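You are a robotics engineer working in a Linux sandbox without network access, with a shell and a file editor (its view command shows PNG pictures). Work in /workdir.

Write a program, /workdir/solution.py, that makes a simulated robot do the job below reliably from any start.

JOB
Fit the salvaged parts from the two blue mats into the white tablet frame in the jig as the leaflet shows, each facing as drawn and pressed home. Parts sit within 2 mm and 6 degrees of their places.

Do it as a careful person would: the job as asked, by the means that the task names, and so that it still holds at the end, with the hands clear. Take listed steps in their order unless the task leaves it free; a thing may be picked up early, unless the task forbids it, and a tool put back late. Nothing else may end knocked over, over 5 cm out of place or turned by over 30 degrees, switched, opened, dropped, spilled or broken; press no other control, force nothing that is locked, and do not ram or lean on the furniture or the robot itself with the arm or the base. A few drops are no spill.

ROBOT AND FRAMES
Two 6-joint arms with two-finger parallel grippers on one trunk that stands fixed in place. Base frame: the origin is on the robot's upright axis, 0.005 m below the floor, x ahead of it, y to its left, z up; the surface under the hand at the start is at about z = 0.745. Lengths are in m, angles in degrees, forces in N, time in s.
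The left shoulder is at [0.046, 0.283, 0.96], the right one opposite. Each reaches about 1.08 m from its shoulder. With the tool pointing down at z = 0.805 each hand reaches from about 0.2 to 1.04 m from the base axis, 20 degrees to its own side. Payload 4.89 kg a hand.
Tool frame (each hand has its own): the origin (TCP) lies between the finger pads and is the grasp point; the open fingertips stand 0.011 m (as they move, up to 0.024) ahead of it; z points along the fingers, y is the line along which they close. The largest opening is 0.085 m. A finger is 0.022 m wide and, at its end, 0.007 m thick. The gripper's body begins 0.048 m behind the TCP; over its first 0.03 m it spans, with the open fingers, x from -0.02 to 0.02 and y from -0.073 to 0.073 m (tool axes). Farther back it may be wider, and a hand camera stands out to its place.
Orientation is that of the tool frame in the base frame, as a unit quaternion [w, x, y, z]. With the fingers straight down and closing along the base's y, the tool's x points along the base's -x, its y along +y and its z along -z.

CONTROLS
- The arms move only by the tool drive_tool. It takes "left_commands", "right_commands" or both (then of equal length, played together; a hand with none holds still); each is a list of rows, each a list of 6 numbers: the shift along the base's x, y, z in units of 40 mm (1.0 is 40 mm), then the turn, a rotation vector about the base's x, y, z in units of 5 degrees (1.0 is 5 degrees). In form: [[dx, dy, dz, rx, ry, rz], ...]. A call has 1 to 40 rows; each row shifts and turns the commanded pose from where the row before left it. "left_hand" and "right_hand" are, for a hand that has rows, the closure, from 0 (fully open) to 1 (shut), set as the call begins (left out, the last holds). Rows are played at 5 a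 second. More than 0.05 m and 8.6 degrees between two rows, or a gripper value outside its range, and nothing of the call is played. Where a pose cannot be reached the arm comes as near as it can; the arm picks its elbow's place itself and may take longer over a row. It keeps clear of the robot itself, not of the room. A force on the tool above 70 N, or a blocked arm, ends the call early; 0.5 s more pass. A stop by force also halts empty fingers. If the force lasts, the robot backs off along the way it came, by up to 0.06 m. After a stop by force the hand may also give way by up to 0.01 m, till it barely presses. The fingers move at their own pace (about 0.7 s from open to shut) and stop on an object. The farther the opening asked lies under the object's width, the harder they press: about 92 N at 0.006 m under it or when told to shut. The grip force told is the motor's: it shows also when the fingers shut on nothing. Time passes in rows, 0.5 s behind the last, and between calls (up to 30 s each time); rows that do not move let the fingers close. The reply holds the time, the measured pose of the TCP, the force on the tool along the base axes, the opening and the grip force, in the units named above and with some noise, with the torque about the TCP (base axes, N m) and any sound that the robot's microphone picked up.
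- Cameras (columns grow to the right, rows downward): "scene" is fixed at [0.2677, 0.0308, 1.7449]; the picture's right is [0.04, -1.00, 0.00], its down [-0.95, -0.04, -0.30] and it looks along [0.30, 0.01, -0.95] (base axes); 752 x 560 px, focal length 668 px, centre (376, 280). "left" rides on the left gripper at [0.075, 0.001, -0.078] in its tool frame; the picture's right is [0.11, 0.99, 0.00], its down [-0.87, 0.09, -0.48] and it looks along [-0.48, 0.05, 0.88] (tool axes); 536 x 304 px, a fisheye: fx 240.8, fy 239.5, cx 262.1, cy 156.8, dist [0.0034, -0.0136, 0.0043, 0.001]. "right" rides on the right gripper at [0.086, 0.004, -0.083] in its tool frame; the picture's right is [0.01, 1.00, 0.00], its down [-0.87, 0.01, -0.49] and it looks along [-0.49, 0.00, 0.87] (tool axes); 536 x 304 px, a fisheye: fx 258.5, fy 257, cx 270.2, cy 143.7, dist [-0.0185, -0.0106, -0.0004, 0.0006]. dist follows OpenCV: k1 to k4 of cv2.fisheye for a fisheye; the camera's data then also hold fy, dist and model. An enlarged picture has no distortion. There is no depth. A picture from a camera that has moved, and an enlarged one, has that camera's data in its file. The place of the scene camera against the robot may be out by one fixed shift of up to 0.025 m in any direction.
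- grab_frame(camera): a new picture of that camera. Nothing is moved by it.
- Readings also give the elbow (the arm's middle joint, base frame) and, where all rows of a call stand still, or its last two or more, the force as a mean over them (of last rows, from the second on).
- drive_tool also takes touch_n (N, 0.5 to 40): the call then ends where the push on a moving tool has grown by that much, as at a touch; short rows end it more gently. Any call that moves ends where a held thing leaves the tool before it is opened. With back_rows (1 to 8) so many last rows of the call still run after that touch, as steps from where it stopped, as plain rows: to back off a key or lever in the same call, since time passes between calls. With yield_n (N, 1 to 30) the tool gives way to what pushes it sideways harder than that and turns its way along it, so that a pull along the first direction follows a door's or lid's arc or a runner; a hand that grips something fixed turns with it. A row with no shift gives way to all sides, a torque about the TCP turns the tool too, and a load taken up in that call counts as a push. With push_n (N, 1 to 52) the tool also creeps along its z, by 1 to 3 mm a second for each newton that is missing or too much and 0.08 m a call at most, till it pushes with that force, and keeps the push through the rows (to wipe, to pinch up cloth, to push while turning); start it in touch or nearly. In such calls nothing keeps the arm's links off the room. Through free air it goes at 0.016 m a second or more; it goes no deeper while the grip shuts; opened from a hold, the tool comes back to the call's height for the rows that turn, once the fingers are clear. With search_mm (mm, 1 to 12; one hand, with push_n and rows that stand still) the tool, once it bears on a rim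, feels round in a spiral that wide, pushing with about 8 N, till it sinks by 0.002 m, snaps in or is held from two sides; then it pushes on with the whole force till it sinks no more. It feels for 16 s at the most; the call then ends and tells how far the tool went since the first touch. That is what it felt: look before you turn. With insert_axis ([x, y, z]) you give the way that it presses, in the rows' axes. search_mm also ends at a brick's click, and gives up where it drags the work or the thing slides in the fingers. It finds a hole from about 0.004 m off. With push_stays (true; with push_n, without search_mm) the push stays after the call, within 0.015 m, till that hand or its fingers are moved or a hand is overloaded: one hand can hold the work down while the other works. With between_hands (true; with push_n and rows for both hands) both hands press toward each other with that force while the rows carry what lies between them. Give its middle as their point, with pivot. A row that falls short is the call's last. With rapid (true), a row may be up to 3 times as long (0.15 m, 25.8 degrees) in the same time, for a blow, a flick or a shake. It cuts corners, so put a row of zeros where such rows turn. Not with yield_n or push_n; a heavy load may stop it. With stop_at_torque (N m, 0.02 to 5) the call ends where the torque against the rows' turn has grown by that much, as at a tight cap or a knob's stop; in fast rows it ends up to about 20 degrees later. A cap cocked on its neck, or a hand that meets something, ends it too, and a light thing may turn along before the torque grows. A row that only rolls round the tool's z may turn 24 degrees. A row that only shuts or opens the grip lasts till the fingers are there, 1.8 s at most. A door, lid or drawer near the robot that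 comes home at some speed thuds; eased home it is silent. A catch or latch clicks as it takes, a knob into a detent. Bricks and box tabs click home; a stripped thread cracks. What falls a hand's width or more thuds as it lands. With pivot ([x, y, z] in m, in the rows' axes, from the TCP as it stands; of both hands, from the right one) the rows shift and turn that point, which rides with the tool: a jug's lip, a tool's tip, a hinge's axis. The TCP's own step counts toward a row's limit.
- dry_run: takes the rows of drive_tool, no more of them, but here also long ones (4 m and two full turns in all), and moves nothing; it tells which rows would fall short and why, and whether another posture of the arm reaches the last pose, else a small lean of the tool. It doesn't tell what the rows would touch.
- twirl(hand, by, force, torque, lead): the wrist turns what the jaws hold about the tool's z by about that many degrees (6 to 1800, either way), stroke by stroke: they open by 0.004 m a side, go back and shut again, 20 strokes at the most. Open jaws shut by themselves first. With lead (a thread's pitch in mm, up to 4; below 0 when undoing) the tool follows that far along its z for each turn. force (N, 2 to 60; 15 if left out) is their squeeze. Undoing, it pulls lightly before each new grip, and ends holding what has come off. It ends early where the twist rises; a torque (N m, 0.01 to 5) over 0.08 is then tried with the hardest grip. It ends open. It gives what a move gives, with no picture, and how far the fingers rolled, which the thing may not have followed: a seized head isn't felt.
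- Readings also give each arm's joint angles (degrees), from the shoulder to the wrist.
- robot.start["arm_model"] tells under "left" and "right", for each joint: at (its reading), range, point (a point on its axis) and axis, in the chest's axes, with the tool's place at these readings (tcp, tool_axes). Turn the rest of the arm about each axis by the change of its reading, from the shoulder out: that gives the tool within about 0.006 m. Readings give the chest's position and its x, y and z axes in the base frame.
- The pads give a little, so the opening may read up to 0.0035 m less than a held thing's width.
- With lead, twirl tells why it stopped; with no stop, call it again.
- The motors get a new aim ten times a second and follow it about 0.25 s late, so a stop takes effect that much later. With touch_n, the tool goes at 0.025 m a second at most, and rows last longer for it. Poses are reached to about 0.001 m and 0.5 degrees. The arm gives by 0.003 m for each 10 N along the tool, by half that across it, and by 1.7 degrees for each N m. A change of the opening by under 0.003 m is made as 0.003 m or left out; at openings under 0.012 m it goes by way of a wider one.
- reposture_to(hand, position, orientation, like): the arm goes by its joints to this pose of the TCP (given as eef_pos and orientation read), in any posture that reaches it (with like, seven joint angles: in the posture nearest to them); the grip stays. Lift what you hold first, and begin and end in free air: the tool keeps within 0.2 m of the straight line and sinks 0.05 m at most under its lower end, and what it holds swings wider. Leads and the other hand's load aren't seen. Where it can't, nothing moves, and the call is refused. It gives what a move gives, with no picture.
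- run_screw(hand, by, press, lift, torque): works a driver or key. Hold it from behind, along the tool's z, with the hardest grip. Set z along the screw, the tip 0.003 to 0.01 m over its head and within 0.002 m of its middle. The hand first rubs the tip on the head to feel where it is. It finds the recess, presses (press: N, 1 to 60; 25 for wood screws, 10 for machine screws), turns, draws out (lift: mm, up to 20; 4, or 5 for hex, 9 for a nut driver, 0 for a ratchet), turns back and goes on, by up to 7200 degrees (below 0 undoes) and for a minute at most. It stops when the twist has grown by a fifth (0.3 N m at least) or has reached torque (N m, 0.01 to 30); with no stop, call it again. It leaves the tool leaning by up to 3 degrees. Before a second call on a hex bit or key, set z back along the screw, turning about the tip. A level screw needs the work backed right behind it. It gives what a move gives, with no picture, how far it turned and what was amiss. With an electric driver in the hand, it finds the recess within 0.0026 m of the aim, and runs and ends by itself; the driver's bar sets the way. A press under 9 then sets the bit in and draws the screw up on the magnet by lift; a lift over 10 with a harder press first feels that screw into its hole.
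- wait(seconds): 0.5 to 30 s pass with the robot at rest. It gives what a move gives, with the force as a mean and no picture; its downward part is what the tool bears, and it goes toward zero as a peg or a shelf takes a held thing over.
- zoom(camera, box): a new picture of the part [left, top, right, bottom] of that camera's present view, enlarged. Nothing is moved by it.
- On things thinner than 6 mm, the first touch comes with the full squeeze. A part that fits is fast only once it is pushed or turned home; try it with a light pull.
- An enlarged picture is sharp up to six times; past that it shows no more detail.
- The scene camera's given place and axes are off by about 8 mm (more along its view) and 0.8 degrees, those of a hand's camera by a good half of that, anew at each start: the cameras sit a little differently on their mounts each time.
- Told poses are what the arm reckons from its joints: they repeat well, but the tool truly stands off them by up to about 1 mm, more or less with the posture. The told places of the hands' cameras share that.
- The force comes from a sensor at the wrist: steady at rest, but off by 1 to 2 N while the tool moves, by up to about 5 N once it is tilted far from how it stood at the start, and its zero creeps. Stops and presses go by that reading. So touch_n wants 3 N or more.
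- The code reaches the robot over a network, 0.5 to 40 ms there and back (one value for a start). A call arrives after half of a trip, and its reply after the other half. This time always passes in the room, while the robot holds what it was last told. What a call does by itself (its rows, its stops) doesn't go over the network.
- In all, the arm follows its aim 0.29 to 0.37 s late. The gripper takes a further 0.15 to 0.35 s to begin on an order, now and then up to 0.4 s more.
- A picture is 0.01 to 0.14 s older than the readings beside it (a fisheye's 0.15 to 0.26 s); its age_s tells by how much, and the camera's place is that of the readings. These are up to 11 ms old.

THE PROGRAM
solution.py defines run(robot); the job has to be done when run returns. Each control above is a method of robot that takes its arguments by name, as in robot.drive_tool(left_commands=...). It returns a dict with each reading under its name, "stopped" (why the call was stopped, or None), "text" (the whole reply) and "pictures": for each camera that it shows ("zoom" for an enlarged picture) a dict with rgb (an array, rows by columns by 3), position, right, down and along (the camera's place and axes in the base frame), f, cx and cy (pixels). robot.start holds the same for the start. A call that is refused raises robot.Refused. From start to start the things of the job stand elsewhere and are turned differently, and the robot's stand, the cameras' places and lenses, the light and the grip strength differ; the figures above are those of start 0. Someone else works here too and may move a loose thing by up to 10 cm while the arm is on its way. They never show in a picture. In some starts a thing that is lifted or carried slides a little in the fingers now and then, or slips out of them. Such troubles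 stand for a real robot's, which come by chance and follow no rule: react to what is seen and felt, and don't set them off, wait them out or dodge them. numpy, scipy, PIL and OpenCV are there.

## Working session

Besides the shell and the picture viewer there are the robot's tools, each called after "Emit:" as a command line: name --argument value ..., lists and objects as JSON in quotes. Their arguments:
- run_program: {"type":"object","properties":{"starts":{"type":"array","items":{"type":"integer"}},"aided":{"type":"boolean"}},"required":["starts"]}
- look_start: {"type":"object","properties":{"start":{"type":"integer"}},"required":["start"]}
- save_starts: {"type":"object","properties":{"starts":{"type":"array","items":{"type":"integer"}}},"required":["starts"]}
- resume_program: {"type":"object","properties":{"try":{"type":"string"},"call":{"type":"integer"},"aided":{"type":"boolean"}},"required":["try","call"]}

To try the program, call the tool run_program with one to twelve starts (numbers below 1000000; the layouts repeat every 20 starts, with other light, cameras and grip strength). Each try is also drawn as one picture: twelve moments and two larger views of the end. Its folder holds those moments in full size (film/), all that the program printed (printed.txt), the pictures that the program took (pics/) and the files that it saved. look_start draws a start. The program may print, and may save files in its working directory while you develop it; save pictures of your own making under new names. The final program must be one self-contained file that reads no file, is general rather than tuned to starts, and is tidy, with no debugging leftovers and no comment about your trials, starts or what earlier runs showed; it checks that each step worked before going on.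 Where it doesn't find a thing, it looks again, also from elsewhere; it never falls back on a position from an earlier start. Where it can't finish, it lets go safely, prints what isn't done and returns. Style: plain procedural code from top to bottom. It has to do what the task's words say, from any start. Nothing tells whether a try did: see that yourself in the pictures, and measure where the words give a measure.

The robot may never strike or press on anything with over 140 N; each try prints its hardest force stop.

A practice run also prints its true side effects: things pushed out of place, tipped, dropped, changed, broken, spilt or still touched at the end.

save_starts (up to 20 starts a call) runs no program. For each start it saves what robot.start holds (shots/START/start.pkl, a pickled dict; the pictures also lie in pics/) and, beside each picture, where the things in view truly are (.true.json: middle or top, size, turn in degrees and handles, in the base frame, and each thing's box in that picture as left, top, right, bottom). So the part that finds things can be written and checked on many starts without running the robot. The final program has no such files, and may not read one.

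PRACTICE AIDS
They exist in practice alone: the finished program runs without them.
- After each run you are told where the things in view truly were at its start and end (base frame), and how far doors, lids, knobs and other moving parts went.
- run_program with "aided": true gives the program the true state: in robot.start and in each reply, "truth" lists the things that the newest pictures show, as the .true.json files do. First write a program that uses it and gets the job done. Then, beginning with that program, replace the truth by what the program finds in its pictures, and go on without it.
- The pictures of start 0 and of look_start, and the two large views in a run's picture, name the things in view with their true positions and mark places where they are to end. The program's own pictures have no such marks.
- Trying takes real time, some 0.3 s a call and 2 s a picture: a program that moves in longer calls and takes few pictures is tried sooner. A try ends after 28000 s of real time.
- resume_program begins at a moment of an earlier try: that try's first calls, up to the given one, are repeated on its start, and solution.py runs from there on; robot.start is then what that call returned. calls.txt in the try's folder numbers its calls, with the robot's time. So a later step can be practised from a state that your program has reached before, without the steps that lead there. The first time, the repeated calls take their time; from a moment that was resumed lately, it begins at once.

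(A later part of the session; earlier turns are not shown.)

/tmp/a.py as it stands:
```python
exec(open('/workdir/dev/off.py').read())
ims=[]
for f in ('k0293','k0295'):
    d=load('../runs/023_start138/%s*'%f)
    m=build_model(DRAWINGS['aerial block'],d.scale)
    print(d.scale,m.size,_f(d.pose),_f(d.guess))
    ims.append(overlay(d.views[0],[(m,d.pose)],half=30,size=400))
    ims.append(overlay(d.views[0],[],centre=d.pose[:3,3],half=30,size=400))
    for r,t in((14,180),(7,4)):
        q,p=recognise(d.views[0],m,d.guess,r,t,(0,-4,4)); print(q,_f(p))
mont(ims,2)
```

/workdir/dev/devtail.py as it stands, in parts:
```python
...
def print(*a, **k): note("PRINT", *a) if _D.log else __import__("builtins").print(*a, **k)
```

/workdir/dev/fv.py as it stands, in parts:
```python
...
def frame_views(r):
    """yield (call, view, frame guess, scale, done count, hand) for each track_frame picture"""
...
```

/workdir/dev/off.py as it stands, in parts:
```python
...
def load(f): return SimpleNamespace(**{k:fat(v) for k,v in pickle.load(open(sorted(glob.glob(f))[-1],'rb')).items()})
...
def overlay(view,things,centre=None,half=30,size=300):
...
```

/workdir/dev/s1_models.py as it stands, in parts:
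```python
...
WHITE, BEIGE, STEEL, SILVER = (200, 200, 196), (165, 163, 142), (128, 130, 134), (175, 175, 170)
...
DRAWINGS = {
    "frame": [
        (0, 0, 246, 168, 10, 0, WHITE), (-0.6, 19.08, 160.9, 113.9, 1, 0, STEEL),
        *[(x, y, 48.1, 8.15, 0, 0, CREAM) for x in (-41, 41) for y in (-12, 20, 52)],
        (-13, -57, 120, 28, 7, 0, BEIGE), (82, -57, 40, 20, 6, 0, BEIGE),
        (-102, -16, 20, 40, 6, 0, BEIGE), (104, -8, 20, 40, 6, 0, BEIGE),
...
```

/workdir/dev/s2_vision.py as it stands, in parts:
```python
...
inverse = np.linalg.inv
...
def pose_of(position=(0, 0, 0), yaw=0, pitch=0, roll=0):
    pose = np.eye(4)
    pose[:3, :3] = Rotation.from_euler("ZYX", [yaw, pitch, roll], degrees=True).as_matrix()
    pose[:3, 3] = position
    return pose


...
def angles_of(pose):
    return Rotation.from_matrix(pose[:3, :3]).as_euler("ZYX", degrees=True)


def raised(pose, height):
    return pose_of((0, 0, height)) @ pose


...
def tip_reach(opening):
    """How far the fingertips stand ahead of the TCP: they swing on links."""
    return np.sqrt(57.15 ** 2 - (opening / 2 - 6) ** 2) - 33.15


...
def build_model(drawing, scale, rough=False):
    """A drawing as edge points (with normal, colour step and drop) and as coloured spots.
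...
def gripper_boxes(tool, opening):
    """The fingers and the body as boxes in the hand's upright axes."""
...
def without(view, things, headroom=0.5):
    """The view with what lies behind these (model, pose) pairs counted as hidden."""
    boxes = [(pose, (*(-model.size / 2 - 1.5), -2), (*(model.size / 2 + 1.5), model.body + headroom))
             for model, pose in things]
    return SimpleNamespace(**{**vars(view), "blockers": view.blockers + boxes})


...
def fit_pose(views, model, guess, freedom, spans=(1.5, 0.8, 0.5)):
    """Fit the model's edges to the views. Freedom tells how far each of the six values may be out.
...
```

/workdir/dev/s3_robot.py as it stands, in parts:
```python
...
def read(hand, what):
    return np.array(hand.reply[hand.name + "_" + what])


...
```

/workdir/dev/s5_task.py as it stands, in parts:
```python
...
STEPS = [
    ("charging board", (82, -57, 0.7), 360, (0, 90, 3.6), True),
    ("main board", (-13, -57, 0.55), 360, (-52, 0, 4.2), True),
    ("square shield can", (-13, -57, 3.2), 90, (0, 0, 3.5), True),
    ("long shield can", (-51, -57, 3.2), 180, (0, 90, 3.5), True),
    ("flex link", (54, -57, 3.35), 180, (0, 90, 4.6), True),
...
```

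```bash
cd /workdir/dev; cat s3_robot.py s4_survey.py
```

```text
# ---------------------------------------------------------------- the hands

UPRIGHT = np.diag([-1.0, 1.0, -1.0, 1.0])
STILL = [0.0] * 6
WIDEST = 85.1
TABLE = 745
REACH = 920  # from the shoulder to the wrist


def read(hand, what):
    return np.array(hand.reply[hand.name + "_" + what])


def opening_of(hand):
    return 1000 * float(read(hand, "gripper_width"))


def hand_pose(hand):
    """The TCP's pose in upright axes: z away from the fingertips, y along the closing, the camera at -x."""
    pose = pose_of(1000 * read(hand, "eef_pos"))
    pose[:3, :3] = Rotation.from_quat(np.roll(read(hand, "orientation"), -1)).as_matrix()
    return pose @ UPRIGHT


def fingertips(hand):
    return carry(hand_pose(hand), (0, 0, -tip_reach(opening_of(hand))))


def holds(hand):
    return opening_of(hand) > 1 and (read(hand, "grasp_force") > 4 or opening_of(hand) > hand.asked + 2)


def load_on(hand):
    return np.array(hand.reply.get(hand.name + "_mean force", read(hand, "force")))


def told_camera(picture):
    pose = pose_of(1000 * np.array(picture["position"]))
    pose[:3, :3] = Rotation.from_matrix(np.c_[picture["right"], picture["down"], picture["along"]]).as_matrix()
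    return pose


def new_hand(robot, name, heard):
    fisheye = robot.start["pictures"][name]
    axis = 1000 * np.array(robot.start["arm_model"][name]["point"][0][:2])
    hand = SimpleNamespace(robot=robot, name=name, reply=robot.start, fisheye=fisheye, axis=axis, fix=np.eye(4),
                           gain=130 / np.median(fisheye["rgb"]), asked=WIDEST, heard=heard)
    hand.mount = inverse(hand_pose(hand)) @ told_camera(fisheye)
    return hand


def wrist_turn(hand, pose):
    """The direction of the arm at this pose, and how far the hand is turned from it."""
    x, y = pose[:2, 3] - hand.axis
    bearing = np.degrees(np.arctan2(y, x) + np.sign(hand.axis[1]) * np.arcsin(min(133 / np.hypot(x, y), 1)))
    return bearing, wrapped(angles_of(pose)[0] - bearing)


def stretch(hand, pose):
    """How far the wrist is from the shoulder at this pose."""
    return length(carry(pose, (0, 0, 255)) - (*hand.axis, 960))


def row(shift=(0, 0, 0), turn=(0, 0, 0)):
    return [float(value) for value in (*np.divide(shift, 40), *np.divide(turn, 5))]


def drive(hand, rows, opening=None, **options):
    if opening is not None:
        hand.asked = np.clip(opening, 0, WIDEST)
        options[hand.name + "_hand"] = float(1 - hand.asked / WIDEST)
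    hand.reply = hand.robot.drive_tool(**{hand.name + "_commands": rows}, **options)
    sounds = " ".join(line for line in hand.reply["text"].splitlines() if line.startswith("heard"))
    if "snap" in sounds or "pop" in sounds:
        hand.heard.snap = sounds.rfind("snap") > sounds.rfind("pop")
    return hand.reply


def move(hand, goal, opening=None, stride=40):
    """Go straight to the pose, in the motors' whole steps, turning the way round that the wrist allows."""
    start = hand_pose(hand)
    end = pose_of(start[:3, 3] + np.rint((goal - start)[:3, 3]))
    end[:3, :3] = Rotation.from_rotvec(np.rint(2 * turn_between(start, goal)) / 2, degrees=True).as_matrix() @ start[:3, :3]
    a, b = (np.r_[pose[:3, 3], sum(wrist_turn(hand, pose)), angles_of(pose)[1:]] for pose in (start, end))
    yaw, pitch, roll = np.abs(b - a)[3:]
    count = int(max(length((b - a)[:3]) / stride, np.hypot(yaw + roll, pitch) / 8)) + 1
    way = [pose_of(values[:3], *values[3:]) for values in np.linspace(a, b, count + 1)]
    rows = [row((q - p)[:3, 3], turn_between(p, q)) for p, q in zip(way, way[1:])] + [STILL] * 2
    for first in range(0, len(rows), 40):
        if drive(hand, rows[first:first + 40], opening)["stopped"]:
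            raise RuntimeError("the %s arm was stopped: %s" % (hand.name, hand.reply["stopped"]))


def lower(hand, depth, force=4):
    """Go down slowly by that much at most; tells whether something was touched."""
    return bool(drive(hand, [row((0, 0, -1))] * max(round(depth), 1), touch_n=force)["stopped"])


def rise(hand, height, slowly=0):
    """Go up by the height, after creeping up by a few mm if something may follow the fingers."""
    count = int(height / 25) + 1
    drive(hand, [row((0, 0, 1))] * slowly + [row((0, 0, height / count))] * count)


def point_camera(hand, point, distance, yaw, tilt, opening=WIDEST):
    """Set the hand's camera that far from the point, looking at it; with less tilt if the arm is too short."""
    goals = [pose_of(point, yaw, tilt - less) @ pose_of(-carry(hand.mount, (0, 0, distance))) for less in range(0, 28, 4)]
    move(hand, min(goals, key=lambda goal: max(stretch(hand, goal), REACH)), opening)


def park(hand):
    place = pose_of((400, 1.2 * hand.axis[1], TABLE + 200))
    if length((hand_pose(hand) - place)[:3, 3]) > 20:
        move(hand, place)


def release(hand):
    """Open and rise. A light part may cling to a pad, so feel for it and set it down again."""
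    for _ in range(4):
        drive(hand, [STILL], opening_of(hand) + 4)
        rise(hand, 24, 4)
        drive(hand, [STILL], opening_of(hand) - 8)
        if not holds(hand):
            return
        note("ERR clings")  #DEV
        lower(hand, 30)


def let_go(hand):
    """Put down whatever the hand holds, right where it is, and get clear of the work."""
    if holds(hand):
        lower(hand, 40) or lower(hand, 40)
        release(hand)
    if fingertips(hand)[2] < TABLE + 65:
        rise(hand, TABLE + 70 - fingertips(hand)[2])


def stitched(pictures):
    """One lens and image from enlarged pictures that were all taken from one place."""
    f = np.median([p["f"] for p in pictures])
    frames = np.array([(np.array([(0, 0), p["rgb"].shape[1::-1]]) - (p["cx"], p["cy"])) * f / p["f"] for p in pictures])
    low, high = frames[:, 0].min(axis=0), frames[:, 1].max(axis=0)
    image = np.full((*np.rint(high - low).astype(int)[::-1], 3), np.nan, np.float32)
    for picture, (x, y) in zip(pictures, frames[:, 0] - low):
        k = f / picture["f"]
        tile = cv2.warpAffine(np.float32(picture["rgb"]), np.array([(k, 0, x + (k - 1) / 2), (0, k, y + (k - 1) / 2)]),
                              image.shape[1::-1], borderValue=(np.nan,) * 3)
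        shared = (image > 20) & (tile > 20)
        exposure = np.median(image[shared] / tile[shared]) if shared.any() else 1
        image = np.where(np.isnan(image), exposure * tile, image)
    return {**pictures[0], "rgb": np.nan_to_num(image), "f": f, "fy": f, "cx": -low[0], "cy": -low[1]}


def look(hand, points=None, tile=300):
    """A view from the hand's camera: all of it, or round the points, enlarged in tiles of at most so many pixels."""
    tool = hand_pose(hand)
    if points is None:
        picture = hand.robot.grab_frame(camera=hand.name)["pictures"][hand.name]
    else:
        pixels = to_pixels(hand.fisheye, tool @ hand.mount @ hand.fix, points)
        size = np.array(hand.fisheye["rgb"].shape[1::-1])
        low = np.clip(pixels.min(axis=0), 0, size - 40)
        high = np.clip(pixels.max(axis=0), low + 40, size)
        counts = np.ceil((high - low) / tile).astype(int)
        overlap = 16
        step = (high - low - overlap) / counts
        boxes = [np.r_[low + step * at, low + step * at + step + overlap] for at in np.ndindex(*counts)]
        picture = stitched([hand.robot.zoom(camera=hand.name, box=np.rint(box).astype(int).tolist())["pictures"]["zoom"]
                            for box in boxes])
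    image = cv2.GaussianBlur((picture["rgb"] * hand.gain).astype(np.float32), (0, 0), 0.6)
    return SimpleNamespace(lens=picture, camera=told_camera(picture) @ hand.fix, image=image,
                           blockers=gripper_boxes(tool, opening_of(hand)))

# ---------------------------------------------------------------- finding the frame and the parts

JIG = 17  # how far the jig stands out round the frame
STAND = 8  # how high the parts' stands are over the mats
LEAFLET = 125  # the leaflet stands farther than this behind the frame's middle, leaning back


def spot_frame(hand):
    """Look over the table from high up till the frame shows; returns its rough pose and scale."""
    for x, y in ((600, 0), (560, 200), (560, -200), (430, 0)):
        guess = pose_of((x, y, TABLE + 12))
        point_camera(hand, guess[:3, 3], 450, 0, 12)
        view = look(hand)
        for scale in (1.0, 0.94, 1.06, 0.88, 1.12):
            model = build_model(DRAWINGS["frame"], scale)
            for pose in candidates(view, model, guess, 300, count=1):
                nearer = look(hand, around(model, pose, 30))
                pose, share = fit_pose([nearer], model, pose, (9, 9, 30, 5, 0.3, 0.3), (6, 4, 2, 1.5))
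                if share > 0.6:
                    eye = nearer.camera[:3, 3]
                    farther = (guess[2, 3] - eye[2]) / (pose[2, 3] - eye[2])
                    return pose_of(eye + farther * (pose[:3, 3] - eye), angles_of(pose)[0]), scale * farther
    raise RuntimeError("the frame is not to be seen")


def sight_frame(view, model, guess, radius, turn):
    """The frame's pose in this view, or None."""
    for height in (0, -8, 8, -16, 16):
        for pose in candidates(view, model, nudged(guess, (0, 0, height)), radius, turn, count=1):
            pose, share = fit_pose([view], model, pose, (9, 9, 15, 3, 2, 2), (6, 5, 3, 2, 1.2))
            if share > 0.6:
                return pose
    return None


def calibrate(hand, frame, scale):
    """From six views of the frame and a touch, find how the hand's camera sits, the frame's pose and its scale."""
    model, sightings, whites = build_model(DRAWINGS["frame"], scale), [], []
    for aside, distance, yaw, tilt in ((0, 320, 0, 0), (0, 220, -85, 0), (80, 220, 0, 0), (0, 220, 85, 0),
                                       (-80, 220, 0, 0), (0, 170, 0, 20)):
        point_camera(hand, frame[:3, 3] + (0, aside, 0), distance, yaw, tilt)
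        view = look(hand, around(model, frame, 15), 600)
        pose = sight_frame(view, model, frame, 30, 4)
        if pose is not None:
            index, seen, _ = measure_edges(view, model, pose, 1.0)
            sightings.append((told_camera(view.lens), index, carry(inverse(view.camera), seen)))
            white = carry(pose, model.spots[(model.colours == WHITE).all(axis=1)])
            whites.append(np.median(colours_at(view, white[None, in_sight(view, white)])[0], axis=0))
    if len(sightings) < 5:
        raise RuntimeError("the %s camera does not see the frame well" % hand.name)

    def errors(values, touches):
        pose, cameras = nudged(frame, values[6:12]), [nudged(told, values[:6]) for told, _, _ in sightings]
        return np.concatenate([edge_errors(model, pose, camera[:3, 3], index, carry(camera, seen), 1 + values[12])
                               for camera, (_, index, seen) in zip(cameras, sightings)]
                              + [np.full(300, carry(inverse(pose), tip)[2]) for tip in touches])

    values = least_squares(errors, np.zeros(13), x_scale="jac", loss="soft_l1", f_scale=0.3, args=([],)).x
    move(hand, pose_of(nudged(frame, values[6:12])[:3, 3] + (0, 0, tip_reach(0) + 14)), 0)
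    if not lower(hand, 28):
        raise RuntimeError("the %s hand does not feel the frame" % hand.name)
    tip = fingertips(hand)
    note("touch", carry(inverse(nudged(frame, values[6:12])), tip))  #DEV
    rise(hand, 60)
    values = least_squares(errors, values, x_scale="jac", loss="soft_l1", f_scale=0.3, args=([tip],)).x
    hand.fix, frame = nudged(np.eye(4), values[:6]), nudged(frame, values[6:12])
    hand.gain = hand.gain / np.median(whites, axis=0) * WHITE
    note("calibrate", hand.name, len(sightings), values[:6], 1000 * scale * (1 + values[12]), frame)  #DEV
    return frame, scale * (1 + values[12])


def fitted_parts(job):
    return [(part.model, seat_of(job, part)) for part in job.parts if part.done]


def track_frame(job, hand, covering=()):
    """Measure the frame anew, for it lies loose in the jig; if need be from farther off. Tells whether it was seen."""
    hidden, back = [*fitted_parts(job), *covering], hand_pose(hand)
    view = without(look(hand, around(job.model, job.frame, 5), 600), hidden)
    frame, share = fit_pose([view], job.model, job.frame, (3, 3, 1, 1, 0.4, 0.4), (4, 2, 1.2, 0.8))
    note("frame", share, inverse(job.frame) @ frame)  #DEV
    if share < 0.7:
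        point_camera(hand, job.frame[:3, 3], 280, angles_of(back)[0], 0, None)
        view = without(look(hand, corners_of(pose_of(job.frame[:3, 3]), 230), 200), fitted_parts(job))
        keep("frame", views=[view], frame=job.frame, scale=job.scale)  #DEV
        frame = sight_frame(view, job.model, level(job.frame), 110, 30)
        note("frame again", frame)  #DEV
        move(hand, back)
    if frame is not None:
        job.frame = frame
    return frame is not None


def use_hand(job, hand):
    """Get the other hand out of this one's way."""
    for other in job.hands:
        if other is not hand:
            park(other)
    return hand


def nearer_hand(job, place):
    return use_hand(job, min(job.hands, key=lambda hand: length(place[:2] - hand.axis)))


def find_mats(job):
    """The two blue mats from left to right, each as its pose and half of its sides."""
    centre, cell = job.frame[:3, 3] - (0, 0, 10), 3
    grid = ground_grid(centre, 650, cell)
    mask = np.zeros(grid.shape[:2], bool)
    for places in ([(10, -230, 0), (-20, 0, 0), (10, 230, 0)], [(-60, 350, 0), (-60, -350, 0)]):
        for place in centre + places:
            hand = nearer_hand(job, place)
            point_camera(hand, place, 470, 0, 12)
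            view = look(hand)
            red, green, blue = colours_at(view, grid).transpose(2, 0, 1)
            mask |= (blue > 1.3 * red) & (blue > green) & (blue > 40) & in_sight(view, grid) & covers(pose_of(place), 360, grid)
        solid = cv2.morphologyEx(mask.astype(np.uint8), cv2.MORPH_OPEN, np.ones((3, 3), np.uint8))
        outlines, _ = cv2.findContours(solid, cv2.RETR_EXTERNAL, cv2.CHAIN_APPROX_SIMPLE)
        boxes = [cv2.minAreaRect(cell * outline) for outline in outlines if cv2.contourArea(cell * outline) > 20000]
        mats = [(pose_of(grid[0, 0] + (*middle, 0), yaw), np.array(size) / 2) for middle, size, yaw in boxes]
        mats.sort(key=lambda mat: length(mat[0][:3, 3] - centre))
        note("mats", mats)  #DEV
        if len(mats) >= 2:
            return sorted(mats[:2], key=lambda mat: -mat[0][1, 3])
    raise RuntimeError("the two blue mats are not to be seen")


def is_plain(part):
    return len(DRAWINGS[part.name]) == 1


def seat_of(job, part):
    return job.frame @ part.seat


def other_parts(job, part):
    """The models and poses of the other parts, as far as they are known."""
    return [(other.model, seat_of(job, other) if other.done else other.pose)
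            for other in job.parts if other is not part and not other.lost]


def survey(job, area, half, yaw=0):
    """A sharp view of a rectangle."""
    hand = nearer_hand(job, area[:3, 3])
    point_camera(hand, area[:3, 3], 385, yaw, 12)
    return look(hand, corners_of(area, half), 130)


def spot_parts(job):
    """Give each part the place on the mats where it shows best; the richly marked ones choose first."""
    surveys, height = [(survey(job, mat, half), raised(mat, STAND), half - 10) for mat, half in job.mats], None
    keep("survey", views=[s[0] for s in surveys], middles=[s[1] for s in surveys], scale=job.scale)  #DEV
    for part in sorted(job.parts, key=lambda part: (is_plain(part), -part.model.size.prod())):
        others = other_parts(job, part)
        _, pose, view = best_of((*recognise(without(view, others, 8), part.model, area, half, part.period / 2), view)
                                for view, area, half in surveys)
        quality, pose = recognise(view, part.model, level(pose), 8)
        note("spot", part.name, quality, pose)  #DEV
        if quality > GOOD and height is not None:
            part.pose = level(along_sight(view, pose, height - pose[2, 3]))
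        else:
            quality, part.pose, _ = examine(job, part, pose[:3, 3], [TOP])
        part.home, part.lost = part.pose, quality <= GOOD
        if height is None and not part.lost:
            height = part.pose[2, 3]
    for part in job.parts:
        if part.lost:
            find(job, part, [])
            part.home = part.pose


def judge(part, face, views, pose):
    """What is added to a face's match, and which face is up.

    A can's top is dimpled; the key counts as top up till it fails to snap in.
    """
    if not is_plain(part) or face == SIDE:
        return {TOP: 0.2, SIDE: -0.05, BACK: 0}[face], face
    if part.name.endswith("can"):
        return 0, TOP if np.mean([dimple_contrast(view, part.faces[face], pose) for view in views]) > 6 else BACK
    return (0 if part.doubted == (face == BACK) else -1), face


def examine(job, part, place, faces, margin=8):
    """Look at the place from above and from two sides: how well the part shows there, its pose and its upper face."""
    mat, size = job.mats[0][0], part.model.size.max()
    hand, radius, views = nearer_hand(job, place), margin + size / 3, []
    guess = pose_of((*place[:2], job.frame[2, 3] if covers(job.frame, job.model.size / 2 + JIG, place) else mat[2, 3] + 3))
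    for yaw, tilt in ((0, 20), (55, 0), (-55, 0)):
        point_camera(hand, guess[:3, 3], 185, yaw, tilt)
        views.append(without(look(hand, corners_of(guess, radius + size / 2 + 8), 600), other_parts(job, part)))
        if len(views) == 1:
            sightings = [recognise(views[0], part.faces[face], guess, radius, heights=(0, 5, -5)) for face in faces]
            if best_of(sightings)[0] < FAINT:
                note("  examine", "-", best_of(sightings)[0], place)  #DEV
                return 0.0, guess, TOP
    keep("examine " + part.name, views=views, place=guess[:3, 3], radius=radius, scale=job.scale, frame=job.frame, all=_D.truth)  #DEV
    table = SimpleNamespace(size=np.inf, body=-4)
    solids, matches = [(table, mat), (job.model, job.frame)] + other_parts(job, part), []
    for face, (_, sighting) in zip(faces, sightings):
        quality, pose = settle(views, part.faces[face], sighting, solids)
        bonus, upper = judge(part, face, views, pose)
        note("  examine", face, quality, bonus, upper, pose)  #DEV
        matches.append((quality + bonus, pose, upper))
    return best_of(matches)


def find(job, part, places):
    """Examine the places, given as (place, margin, doubt), and if need be all the table, till the part shows.

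    A match counts for less where the part has been reached for in vain.
    """
    best = 0.0, part.pose, TOP
    for source, enough in ((places, SURE), (far_places(job, part), GOOD)):
        for place, margin, doubt in source:
            quality, pose, face = examine(job, part, place, range(len(part.faces)), margin)
            vain = sum(length((pose - earlier)[:2, 3]) < 10 for earlier in part.sightings)
            best = best_of([best, (quality - doubt - 0.04 * min(vain, 6), pose, face)])
            if best[0] > enough:
                break
        if best[0] > LIKELY:
            break
    if best[0] < FAINT:
        raise LookupError("the %s is not to be seen" % part.name)
    _, part.pose, part.face = best
    part.model, part.lost = part.faces[part.face], False
    part.sightings.append(part.pose)


def by_leaflet(job, part, place):
    return place[0] > max(job.frame[0, 3] + LEAFLET, part.home[0, 3] + 10)


def far_places(job, part):
    """Look over the mats, the frame and what lies round them for places where the part may be."""
    places = [corner for mat, half in job.mats for corner in corners_of(mat, half / 2)] + [job.frame[:3, 3]]
    places.sort(key=lambda place: length(place - part.pose[:3, 3]))
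    rounds = [(0, TOP), (45, TOP)] + [(0, BACK), (0, SIDE)] * (len(part.faces) > 1)
    for (yaw, face), place in itertools.product(rounds, [part.pose[:3, 3], *places]):
        area = pose_of((*place[:2], job.frame[2, 3]))
        view = without(survey(job, area, 150, yaw), other_parts(job, part))
        quality, pose = recognise(view, part.faces[face], area, 150, heights=(-10, 0))
        note("search", part.name, place, quality, pose)  #DEV
        keep("search " + part.name, views=[view], middle=area, pose=pose, scale=job.scale)  #DEV
        if quality > (GOOD if face != TOP or by_leaflet(job, part, pose[:3, 3]) else FAINT):
            yield pose[:3, 3], 8, 0.2


def overview(job, part):
    """A view of the part's first place, the frame and what lies round them."""
    corners = np.vstack([corners_of(pose_of(part.home[:3, 3]), 130), around(job.model, job.frame, 40)])
    middle = (corners.min(axis=0) + corners.max(axis=0)) / 2
    hand = nearer_hand(job, middle)
    point_camera(hand, middle + (70, 0, 0), 450, 0, 12)
    return look(hand, corners, 220)


def changed_places(job, part, before):
    """Where, apart from the part's first place, a new overview differs from the earlier one, and by how much."""
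    after, size = overview(job, part), part.faces[TOP].size
    keep("change " + part.name, views=[before, after], frame=job.frame, home=part.home, scale=job.scale)  #DEV
    grid = ground_grid((part.home + job.frame)[:3, 3] / 2, 380, 1)
    old, new = colours_at(before, grid), colours_at(after, grid)
    seen = in_sight(before, grid) & in_sight(after, grid) & old.any(axis=2) & new.any(axis=2)
    seen = cv2.erode(np.uint8(seen & ~covers(part.home, size / 2, grid)), np.ones((11, 11))) > 0
    old, new = (cv2.GaussianBlur(np.log(image + 25), (0, 0), 0.7) for image in (old, new))
    new -= np.median((new - old)[seen], axis=0)
    bounds, change = np.array([cv2.erode(old, None), cv2.dilate(old, None)]), 1
    for shift in itertools.product(range(-6, 7, 2), repeat=2):
        excess = length(new - np.clip(new, *np.roll(bounds, shift, axis=(1, 2))), axis=2)
        excess = np.tanh(np.maximum(excess / 0.15 - 0.3, 0)) * seen
        change = np.minimum(change, cv2.GaussianBlur(excess, (0, 0), size.mean() / 4))
    peaks = (change == cv2.dilate(change, np.ones((21, 21)))) & (change > 0.2)
    for value, place in sorted(zip(change[peaks], grid[peaks]), key=lambda p: -p[0])[:4]: note("  change", value, place)  #DEV
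    ranked = sorted(zip(grid[peaks], change[peaks]), key=lambda peak: -peak[1])
    return [(place, amount) for place, amount in ranked if not by_leaflet(job, part, place)][:3]


def likely_places(job, part, before):
    """Where the part was left, where something has changed, and round its first place."""
    if not part.lost:
        yield part.pose[:3, 3], 14, 0
    for place, amount in changed_places(job, part, before):
        yield place, 8, max(0.6 - amount, 0) / 2
    yield part.home[:3, 3], 35, 0.1
```

```bash
cd /workdir/dev; cat off.py; echo ------; cat fv.py; echo ------; cat sq.sh; echo -----; cat a.py; ls ../runs | tail -30
```

```text
import os,glob,pickle,time,sys
exec(open('/workdir/dev/s1_models.py').read()+open('/workdir/dev/s2_vision.py').read()+open('/workdir/dev/s3_robot.py').read()+''.join(open(f).read() for f in sorted(glob.glob('/workdir/dev/s[4-9]_*.py')))+'\ndef run(r):pass\n'+open('/workdir/dev/devtail.py').read())
from viz import mont
from tr import truth
NM=['battery','battery','speaker','speaker','main board','charging board','long shield can','square shield can','flex link','headphone jack','aerial block','camera module','buzzer motor','narrow board','side key']
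def fat(v):
    if isinstance(v,SimpleNamespace) and hasattr(v,'gain') and hasattr(v,'lens'):
        v.lens['rgb']=cv2.imdecode(v.lens['rgb'],1);v.image=cv2.GaussianBlur((v.lens['rgb']*v.gain).astype(np.float32),(0,0),0.6)
    if isinstance(v,list): return [fat(x) for x in v]
    return v
def load(f): return SimpleNamespace(**{k:fat(v) for k,v in pickle.load(open(sorted(glob.glob(f))[-1],'rb')).items()})
def ortho(view,pose,hx,hy,res,h=0):
    X,Y=np.meshgrid(np.arange(-hx,hx,res)+res/2,np.arange(hy,-hy,-res)-res/2)
    return colours_at(view,carry(pose,np.dstack([X,Y,X*0+h])))
def overlay(view,things,centre=None,half=30,size=300):
    im=np.clip(view.image,0,255).astype(np.uint8)
    c=things[0][1][:3,3] if centre is None else centre
    p=to_pixels(view.lens,view.camera,c);r=half/pixel_size(view,c);k=size/2/r
    A=np.array([[k,0,size/2-k*p[0]],[0,k,size/2-k*p[1]]])
    im=cv2.warpAffine(im,A,(size,size),flags=cv2.INTER_CUBIC)
    for (m,pose),col in zip(things,[(255,0,0),(0,255,0),(255,255,0),(255,0,255)]*9):
        for q in to_pixels(view.lens,view.camera,carry(pose,m.points[clean_edges(view,m,pose)[0]][::2]))@A[:,:2].T+A[:,2]:
            if 0<=q[0]<size-1 and 0<=q[1]<size-1: im[int(round(q[1])),int(round(q[0]))]=col
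    return im
------
exec(open('/workdir/dev/off.py').read())
import json,re
from PIL import Image
def frame_views(r):
    """yield (call, view, frame guess, scale, done count, hand) for each track_frame picture"""
    L=open(r+'/log.txt').read().splitlines(); fix={}; hand=None; names=[]
    pics={int(os.path.basename(f).split('_')[0]):f for f in glob.glob(r+'/pics/*zoom*.png')}
    calls=[l.split() for l in open(r+'/calls.txt') if l[0].isdigit()]
    zc=[int(c[0]) for c in calls if c[3]=='zoom']; pk=sorted(pics)
    if len(zc)!=len(pk): print('count',len(zc),len(pk))
    file=dict(zip(zc,[pics[k] for k in pk]))
    P=lambda l:[float(x) for x in re.findall(r'<([^>]*)>',l)[0].replace('|','').split()]
    for l in L:
        w=l.split()
        if len(w)<4 or not w[0].isdigit(): continue
        if w[2]=='calibrate':
            fix[w[3][0]]=nudged(np.eye(4),[float(x) for x in re.findall(r'\[([^\]]*)\]',l)[0].split()]); p=P(l); frame=pose_of(p[:3],*p[3:]); scale=float(l.split(']')[1].split()[0])/1000
        if w[2]=='.': hand=w[3]; opening=float(re.search(r' w ([-\d.]+)',l).group(1))
        if w[2]=='frame' and w[3]!='again':
            f=file[int(w[0])]; j=json.load(open(f[:-4]+'.json')); j['rgb']=np.array(Image.open(f).convert('RGB'))
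            im=cv2.GaussianBlur(np.float32(j['rgb']),(0,0),.6); im*=200/np.percentile(im,90)
            frame=nudged(frame,P(l))
            yield int(w[0]),SimpleNamespace(lens=j,camera=told_camera(j)@fix[hand],image=im,blockers=[]),frame,scale,opening,float(w[3])
------
#!/bin/bash
# only the unusual lines
python3 /workdir/dev/sm.py "$@" | grep -Ev '^ *[0-9]+ [a-z]+ +[lr] g[0-9./]* (h0[^ ]* )?L-?[0-9.]* (P4[0-9] )?(.snap P[-0-9]*|P[0-9]* flat-?0.[0-9]) $' | sed -e 's/real .*//'
-----
exec(open('/workdir/dev/fv.py').read())
rows=[]
for r in ['031_start221','031_start235']:
    for n,v,frame,scale,op,sh in frame_views('../runs/'+r):
        if op>80 and n>150: break
    print(carry(inverse(frame),v.camera[:3,3]))
    row_=[]
    for x,y in ((-123,-20),(123,-20),(60,84),(60,-84),(116,77)):
        o=np.clip(ortho(v,nudged(frame,(x*scale,y*scale,4.4)),10,10,0.1),0,255).astype(np.uint8); o[100,::6]=o[::6,100]=(255,0,0); row_.append(o)
    rows.append(np.hstack(row_))
Image.fromarray(np.vstack(rows)).save('/tmp/v.png')
031_start230
031_start231
031_start232
031_start233
031_start235
031_start237
031_start238
031_start239
032_start242
032_start247
032_start249
032_start252
032_start254
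032_start259
032_start262
032_start267
032_start274
032_start279
033_start12
033_start14
033_start19
033_start8
034_start239
034_start242
034_start252
034_start272
034_start282
034_start287
034_start294
034_start299
```

```bash
cd /workdir/runs; grep -n "frame again" 03[1-4]*/log.txt | head -20; ls 03[1-4]*/k*_frame.pkl; for d in 034*; do echo $d $(grep -E "^[0-9]+ [0-9]+ frame [0-9]" $d/log.txt | awk '{print $4}' | sort -n | head -4); done
```

```text
031_start227/log.txt:598:533 902 frame again <616.14 139.50 747.03 | -60.74 0.89 -0.45>
031_start239/log.txt:271:260 495 frame again <630.59 -30.51 757.13 | -71.71 -0.94 -0.34>
031_start239/log.txt:519:475 834 frame again <622.93 -31.83 756.82 | -72.77 -0.01 -1.51>
032_start242/log.txt:501:448 795 frame again <570.69 -4.03 750.50 | -78.46 0.08 -1.94>
032_start242/log.txt:834:739 1326 frame again <538.07 -5.99 756.11 | -85.74 0.03 13.03>
032_start242/log.txt:1386:1213 2112 frame again <531.47 -9.09 751.97 | -86.16 0.11 0.05>
032_start252/log.txt:255:236 412 frame again <543.92 -9.52 749.06 | -72.76 1.16 0.21>
032_start267/log.txt:400:400 693 frame again <599.33 118.04 747.65 | -65.39 0.39 -1.30>
034_start299/log.txt:898:803 1394 frame again None
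031_start227/k0533_frame.pkl
031_start239/k0260_frame.pkl
031_start239/k0475_frame.pkl
032_start242/k0448_frame.pkl
032_start242/k0739_frame.pkl
032_start242/k1213_frame.pkl
032_start252/k0236_frame.pkl
032_start267/k0400_frame.pkl
034_start299/k0803_frame.pkl
034_start239 0.763 0.807 0.912 0.922
034_start242 0.952 0.963 0.965 0.965
034_start252 0.776 0.881 0.916 0.928
034_start272 0.869 0.944 0.944 0.957
034_start282 0.864 0.903 0.908 0.943
034_start287 0.941 0.944 0.952 0.956
034_start294 0.797 0.827 0.929 0.935
034_start299 0.663 0.741 0.812 0.953
```

```bash
cd /workdir/dev; cat > a.py <<'E'
exec(open('/workdir/dev/fv.py').read())
r='../runs/034_start299'
ims=[]
for n,v,frame,scale,op,sh in frame_views(r):
    if sh<0.85:
        print(n,op,sh,v.image.shape)
        m=build_model(DRAWINGS['frame'],scale)
        ims.append(overlay(v,[(m,frame)],half=150,size=500))
k=load(r+'/k0803_frame.pkl')
ims.append(overlay(k.views[0],[(m,k.frame)],half=170,size=500))
Image.fromarray(np.hstack(ims)).save('/tmp/v.png')
E
python3 a.py; sed -n 885,905p ../runs/034_start299/log.txt | cut -c1-170
```

```text
794 57.2 0.812 (536, 536, 3)
796 57.2 0.663 (536, 536, 3)
812 85.3 0.741 (536, 536, 3)
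787 1376    . l 3 {'left_hand': 0.24} [ 530. -323.  790.] [ 0.7  0.2 -0.1] w 64.5 g 0 stops so far: 1, the hardest at 70 N
788 1377    . l 1 {'left_hand': 0.24} [ 530. -323.  790.] [0.7 0.4 0.2] w 64.5 g 0 stops so far: 1, the hardest at 70 N
789 1381    . l 18 {'touch_n': 4} [ 529.8 -323.2  771.7] [-0.4  0.3  0.4] w 64.5 g 0 stops so far: 1, the hardest at 70 N
790 1382    . l 1 {'left_hand': 0.36} [ 529.7 -323.2  771.9] [-0.2  0.5  0.4] w 57.2 g 18 stops so far: 1, the hardest at 70 N
790 1382 grip -0.080 17.6 depth 3.958 [-0.2  0.5  0.4] <-0.23 0.00 -19.64 | 90.00 0.00 0.00>
791 1385    . l 8  [ 529.7 -323.2  782.1] [-0.4  0.5 -1. ] w 57.2 g 18 stops so far: 1, the hardest at 70 N
791 1385 load [-1.26  0.24 -0.67]
792 1385    . l 1  [ 529.7 -322.9  801.8] [-0.1  0.2 -0.7] w 57.2 g 18 stops so far: 1, the hardest at 70 N
793 1390    . l 21  [651.6 -69.1 799.4] [-0.4  0.3 -0.2] w 57.2 g 17 stops so far: 1, the hardest at 70 N
794 1390 frame 0.812 <0.26 -0.19 -0.19 | -0.06 0.18 0.09>
795 1392    . l 4  [651.6 -69.3 785.5] [ 0.  -0.1 -0.1] w 57.2 g 18 stops so far: 1, the hardest at 70 N
796 1392 frame 0.663 <1.52 0.35 1.17 | -0.02 -0.24 0.05>
797 1394    . l 6  [648.2 -34.6 934.6] [-0.5  0.  -0.7] w 57.2 g 18 stops so far: 1, the hardest at 70 N
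803 1394 frame again None
804 1398    . l 6  [651.2 -69.7 785.6] [0.  0.  0.1] w 57.2 g 17 stops so far: 1, the hardest at 70 N
804 1398 PRINT Trying again: the frame is not to be seen.
804 1398 ERR the frame is not to be seen
805 1401    . l 40 {'touch_n': 4} [651.7 -69.6 778.6] [-0.6  1.  -0.3] w 57.2 g 18 stops so far: 1, the hardest at 70 N / stopped in row 11 (left hand): the force on the 
806 1402    . l 1 {'left_hand': 0.28} [651.7 -69.6 778.7] [-0.3  0.7 -0.6] w 61.6 g 0 stops so far: 1, the hardest at 70 N
807 1403    . l 5  [651.8 -69.5 806.3] [-0.6  0.5 -0.4] w 61.6 g 0 stops so far: 1, the hardest at 70 N
808 1405    . l 1 {'left_hand': 0.37} [651.8 -69.5 806.4] [-0.5  0.4 -0.2] w 53.6 g 0 stops so far: 1, the hardest at 70 N
```

View /tmp/v.png

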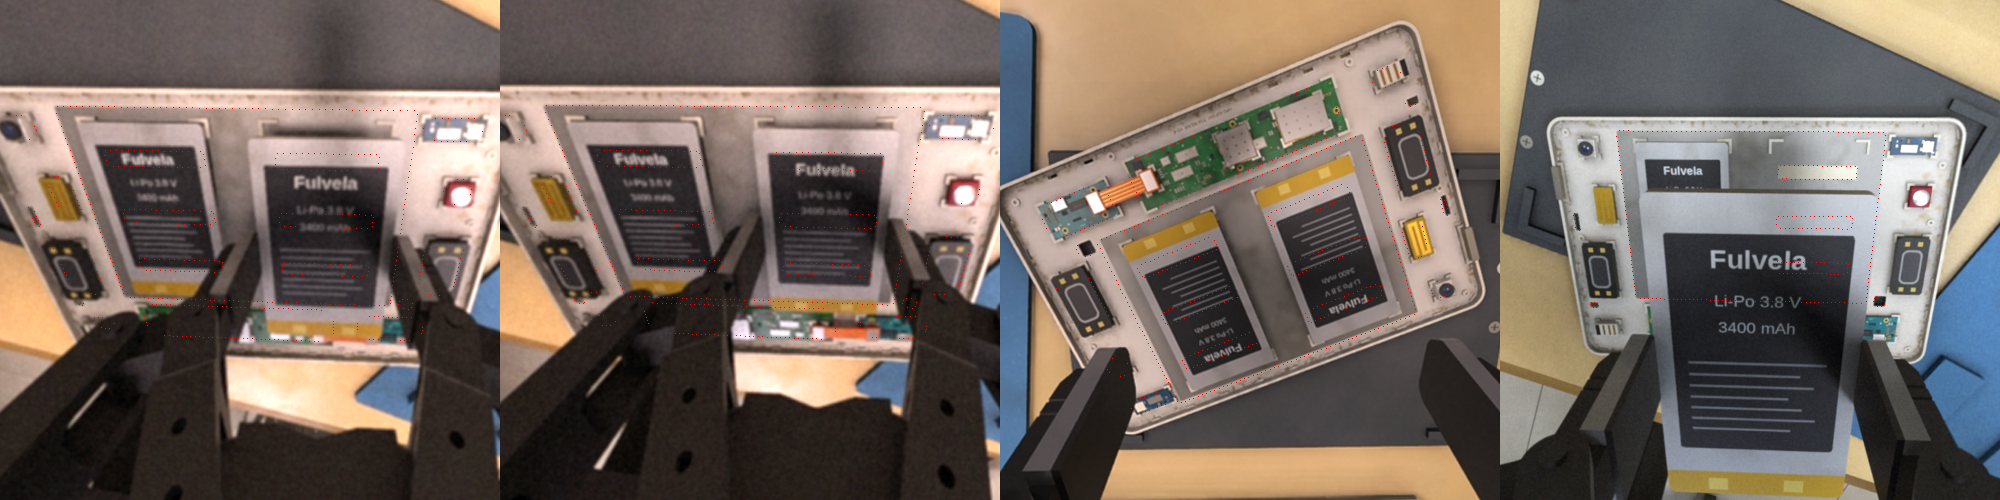

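```bash
cd /workdir/runs; for d in 031* 032* 034*; do echo -n "$d: "; awk '/===== battery/{n++} n>=2 && ($3=="frame"||$3=="landed"||$3=="ERR"||$3=="released") {if ($3=="frame") printf "f%.2f(%s %s %s) ", $4,$5,$6,$7; else if ($3=="landed") printf "L%s ", $6; else if ($3=="released") {printf "R(%s %s) ",$4,$5; exit} else printf "ERR "}' $d/log.txt | tr -d '<'; echo; done
```

```text
031_start221: f0.97(0.49 -0.18 -0.20) f0.97(-0.09 0.22 0.18) L1.16 f1.00(-0.03 0.05 -0.09) R(-0.23 -0.27) 
031_start227: f0.99(-0.05 -0.37 -0.47) f1.00(0.18 -0.19 -0.28) L5.31 f1.00(1.66 0.28 0.25) R(0.02 -0.27) 
031_start230: f1.00(-0.14 -0.23 0.12) f0.97(-0.25 0.41 0.08) L1.16 f1.00(0.27 -0.23 -0.33) R(0.06 -0.06) 
031_start231: f1.00(0.12 -0.27 -0.19) f0.98(-0.37 0.05 -0.28) L4.43 f1.00(0.46 0.36 0.46) R(-0.75 -0.18) 
031_start232: ERR f0.99(-0.59 -0.84 1.12) f1.00(0.38 0.03 -0.38) f0.83(-0.14 -0.03 0.38) L5.22 f1.00(0.14 -0.22 -0.04) R(-0.01 -0.23) 
031_start233: f0.99(-0.13 -0.36 0.42) f1.00(0.00 0.03 -0.30) L0.39 f1.00(-0.01 0.08 0.08) R(-0.24 -0.23) 
031_start235: f1.00(-0.15 -0.16 0.23) f1.00(0.08 0.01 0.13) L0.31 f1.00(-0.01 -0.24 -0.12) R(-0.00 -0.26) 
031_start237: f0.98(-0.88 -0.24 -0.73) f1.00(-0.07 0.18 -0.10) L0.46 f1.00(0.22 0.05 0.34) R(0.22 -0.26) 
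031_start238: ERR f1.00(0.08 -0.07 -0.12) f1.00(0.04 -0.14 0.31) f1.00(0.12 -0.26 -0.10) L2.46 f1.00(-0.01 0.40 -0.07) R(-0.27 1.49) 
031_start239: f0.92(0.11 -0.21 0.09) f0.82(0.01 0.03 -0.45) L0.42 f1.00(0.07 0.14 0.39) R(-0.23 -0.08) 
032_start242: f1.00(-0.07 0.18 0.15) f0.98(0.27 -0.01 -0.26) L0.83 f1.00(-0.47 0.09 0.17) R(0.18 -0.05) 
032_start247: f0.98(-0.18 0.70 0.12) f0.98(0.25 -0.14 -0.18) L3.46 f1.00(-0.13 0.67 0.05) R(0.11 -0.26) 
032_start249: f1.00(-0.22 0.09 -0.20) f1.00(0.29 -0.08 0.25) L0.35 f1.00(0.09 0.17 -0.39) R(-0.25 -0.02) 
032_start252: 
032_start254: f0.99(0.44 -0.84 0.51) f0.97(-0.57 0.73 -0.81) L1.21 f1.00(0.45 -0.26 0.18) R(-0.05 0.06) 
032_start259: ERR f1.00(-0.30 0.21 -0.15) f1.00(0.74 -0.52 0.01) f1.00(0.25 0.18 0.27) L-0.43 f1.00(0.37 -0.04 -0.44) R(-0.07 -0.20) 
032_start262: f0.93(0.16 0.15 -0.04) f0.91(0.16 0.06 -0.13) L1.01 f1.00(-0.66 -0.02 -0.17) R(-0.07 0.02) 
032_start267: f0.98(0.15 -0.58 0.24) f0.98(-0.05 0.10 0.17) L0.17 f1.00(0.15 -0.01 -0.07) R(-0.21 0.02) 
032_start274: f1.00(0.32 -0.08 -0.29) f1.00(-0.23 0.21 -0.17) L2.82 f1.00(0.24 -0.51 0.20) R(0.10 -0.02) 
032_start279: f0.85(0.53 0.38 0.28) f0.76(-0.07 -0.06 -0.32) L1.14 f1.00(-0.21 -0.00 -0.15) R(0.14 0.09) 
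034_start239: f0.81(0.14 -0.16 -0.83) f0.76(0.05 0.05 0.54) L0.48 f1.00(-0.06 1.07 0.09) R(-0.20 -0.23) 
034_start242: f0.99(-0.14 0.07 0.06) f0.98(0.38 0.20 0.09) L1.74 f1.00(-0.28 -0.04 0.04) R(0.12 -0.04) 
034_start252: f1.00(-0.02 0.43 -0.58) f1.00(-0.12 -0.05 0.20) L6.17 f1.00(0.40 0.02 0.11) R(-0.30 -0.10) 
034_start272: f1.00(-0.10 0.11 -0.28) f1.00(-0.04 -0.38 0.01) L6.86 f1.00(-0.07 0.03 -0.03) R(-0.13 -0.27) 
034_start282: f0.99(-0.05 -0.04 0.72) f0.99(0.10 0.34 -0.70) L1.70 f1.00(-0.22 -0.02 -0.05) R(-0.28 -0.16) 
034_start287: f1.00(-0.23 0.20 -0.75) f0.99(-0.08 -0.23 0.23) L1.10 f0.98(-0.16 0.12 -0.69) R(0.08 0.06) 
034_start294: f0.80(0.51 0.03 -0.19) f0.83(-0.09 0.27 0.49) L-0.37 f1.00(-0.44 -0.47 -0.15) R(-0.34 -0.32) 
034_start299: f0.81(0.26 -0.19 -0.19) f0.66(1.52 0.35 1.17) f0.00(None  ) ERR f0.74(-0.95 -0.50 -0.20) f1.00(0.00 -0.14 -0.56) f0.99(0.20 0.07 0.45) L0.44 f1.00(-0.07 -0.40 -0.03) R(0.23 -0.20) 
```

```bash
cd /workdir/dev; cat > a.py <<'E'
exec(open('/workdir/dev/fv.py').read())
RIM=[(0.65,0,246.1,168.3,12,4.4,WHITE),(0,0,238,160,8,0,WHITE)]
out=[]
for r in sys.argv[1:]:
    r='../runs/'+r
    L=open(r+'/log.txt').read().splitlines()
    mounts={}
    ev=[]
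    for l in L:
        w=l.split()
        if len(w)>3 and w[2]=='.': ev.append((int(w[0]),'hand',w[3]))
        if len(w)>3 and w[2]=='=====': ev.append((int(w[0]),'part',l))
        if len(w)>3 and w[2]=='flat': ev.append((int(w[0]),'flat',l))
    last=lambda n,k:[e[2] for e in ev if e[0]<=n and e[1]==k][-1]
    for f in glob.glob(r+'/k*hover*'):
        n=int(os.path.basename(f)[1:5]); h=last(n,'hand')
        if h not in mounts:
            k=load(f); mounts[h]=inverse(k.tool)@k.views[0].camera
    prev=None
    for n,v,frame,scale,op,sh in frame_views(r):
        if prev is None:
            m0=build_model(DRAWINGS['frame'],scale); m1=build_model(RIM+DRAWINGS['frame'][1:],scale); prev=frame
            PM=[build_model(DRAWINGS[s[0]],scale) for s in STEPS]
        try: pl=last(n,'part')
        except IndexError: continue
        i=[j for j,s in enumerate(STEPS) if s[0] in pl][0]
        if i>=11: i=min(max(i,11+sum(1 for e in ev if e[0]<n and e[1]=='flat')),14)
        h=last(n,'hand')
        if h not in mounts: continue
        tool=v.camera@inverse(mounts[h]); v.blockers=gripper_boxes(tool,op)
        seats=[frame@pose_of(np.multiply(s[1],scale)) for s in STEPS]
        up=0 if op>80 else tool[2,3]-tip_reach(op)-seats[i][2,3]-PM[i].height+3.8
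        v=without(v,[(PM[j],seats[j]) for j in range(i)]+[(PM[i],raised(seats[i],up))])
        a,sa=fit_pose([v],m0,prev,(3,3,1,1,.4,.4),(4,2,1.2,.8)); b,sb=fit_pose([v],m1,prev,(3,3,1,1,.4,.4),(4,2,1.2,.8))
        S=pose_of(np.multiply(STEPS[i][1],scale)); d=inverse(a@S)@b@S
        out.append((i,op<80,sa,sb,*d[:3,3],angles_of(d)[0])); prev=frame
        if min(sa,sb)<0.8 or np.abs(d[:2,3]).max()>0.4: print(r[-3:],n,i,op,sh,np.array(out[-1][2:]))
o=np.array(out)
for held in (0,1):
    s=o[o[:,1]==held]; print(held,len(s),'mean',s[:,2:].mean(0),'sd',s[:,2:].std(0),'min',s[:,2:4].min(0))
E
(python3 a.py 034_start299 034_start294 > /tmp/o1 & python3 a.py 031_start221 031_start235 >/tmp/o2; wait); tail -25 /tmp/o1; tail -15 /tmp/o2
```

```text
299 192 3 26.5 0.966 [ 0.97  0.82  0.78 -0.54  0.38  0.36]
299 194 3 26.5 0.968 [ 0.97  0.93  0.07 -0.43  0.13  0.04]
299 254 4 40.8 0.968 [ 0.96  0.94  0.27 -0.68  0.59 -0.14]
299 256 4 40.8 0.963 [ 0.96  0.96  0.22 -0.59  0.54 -0.14]
299 564 10 85.3 0.983 [ 0.98  0.78  0.08 -0.11  1.16 -0.01]
299 741 13 57.2 0.953 [ 0.95  0.83  1.09  0.03  0.65 -0.23]
299 794 14 57.2 0.812 [0.81 0.77 0.27 0.11 0.47 0.06]
299 796 14 57.2 0.663 [ 0.66  0.81 -0.78 -0.09 -0.84  0.04]
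299 873 14 84.8 1.0 [ 1.    0.77  0.06 -0.75 -0.48  0.01]
294 199 3 27.2 0.986 [ 0.99  0.86  2.7   0.07 -0.46  0.42]
294 236 4 42.4 0.929 [ 0.94  0.9  -1.67 -0.35  0.02 -0.31]
294 238 4 42.4 0.958 [ 0.96  0.97 -0.78 -0.03 -0.5  -0.12]
294 345 7 11.6 0.935 [ 0.93  0.79 -0.27 -0.07  0.47  0.46]
294 505 10 27.2 0.999 [1.   0.96 0.48 0.35 0.52 0.02]
294 638 12 85.2 0.968 [ 0.97  0.98  0.46 -0.11  0.91  0.01]
294 671 12 85.2 0.997 [ 1.    0.94  0.54 -0.38  0.91 -0.04]
294 705 13 85.2 0.998 [ 1.    0.78  0.06 -0.39 -0.24  0.12]
294 746 14 58.8 0.797 [ 0.78  0.88 -0.07  0.06  0.33  0.04]
0 57 mean [ 0.99  0.97  0.05 -0.    0.06 -0.01] sd [0.01 0.06 0.13 0.17 0.41 0.04] min [0.97 0.77]
1 62 mean [ 0.97  0.94  0.08 -0.05  0.02  0.06] sd [0.06 0.06 0.48 0.18 0.31 0.16] min [0.66 0.77]
221 190 3 25.1 0.968 [ 0.97  0.76 -0.79  2.17 -0.85 -0.28]
221 228 4 38.9 0.99 [ 0.98  0.97  0.18 -0.58  0.55 -0.12]
221 230 4 38.9 0.965 [ 0.97  0.96  0.14 -0.7   0.49 -0.19]
221 491 11 38.9 0.942 [ 0.95  0.67  2.28 -0.02 -0.05  0.02]
235 238 4 37.2 0.946 [ 0.96  0.94  0.01 -0.47  0.57 -0.18]
235 240 4 37.2 0.941 [ 0.95  0.96  0.02 -0.64  0.59 -0.23]
235 394 8 22.3 0.968 [ 0.96  0.66  1.9  -0.07 -0.07  0.07]
0 54 mean [ 0.99  0.99  0.03  0.02  0.05 -0.  ] sd [0.01 0.03 0.08 0.05 0.21 0.02] min [0.97 0.82]
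1 60 mean [ 0.99  0.96  0.09 -0.02  0.02 -0.01] sd [0.02 0.07 0.41 0.33 0.29 0.07] min [0.94 0.66]
```

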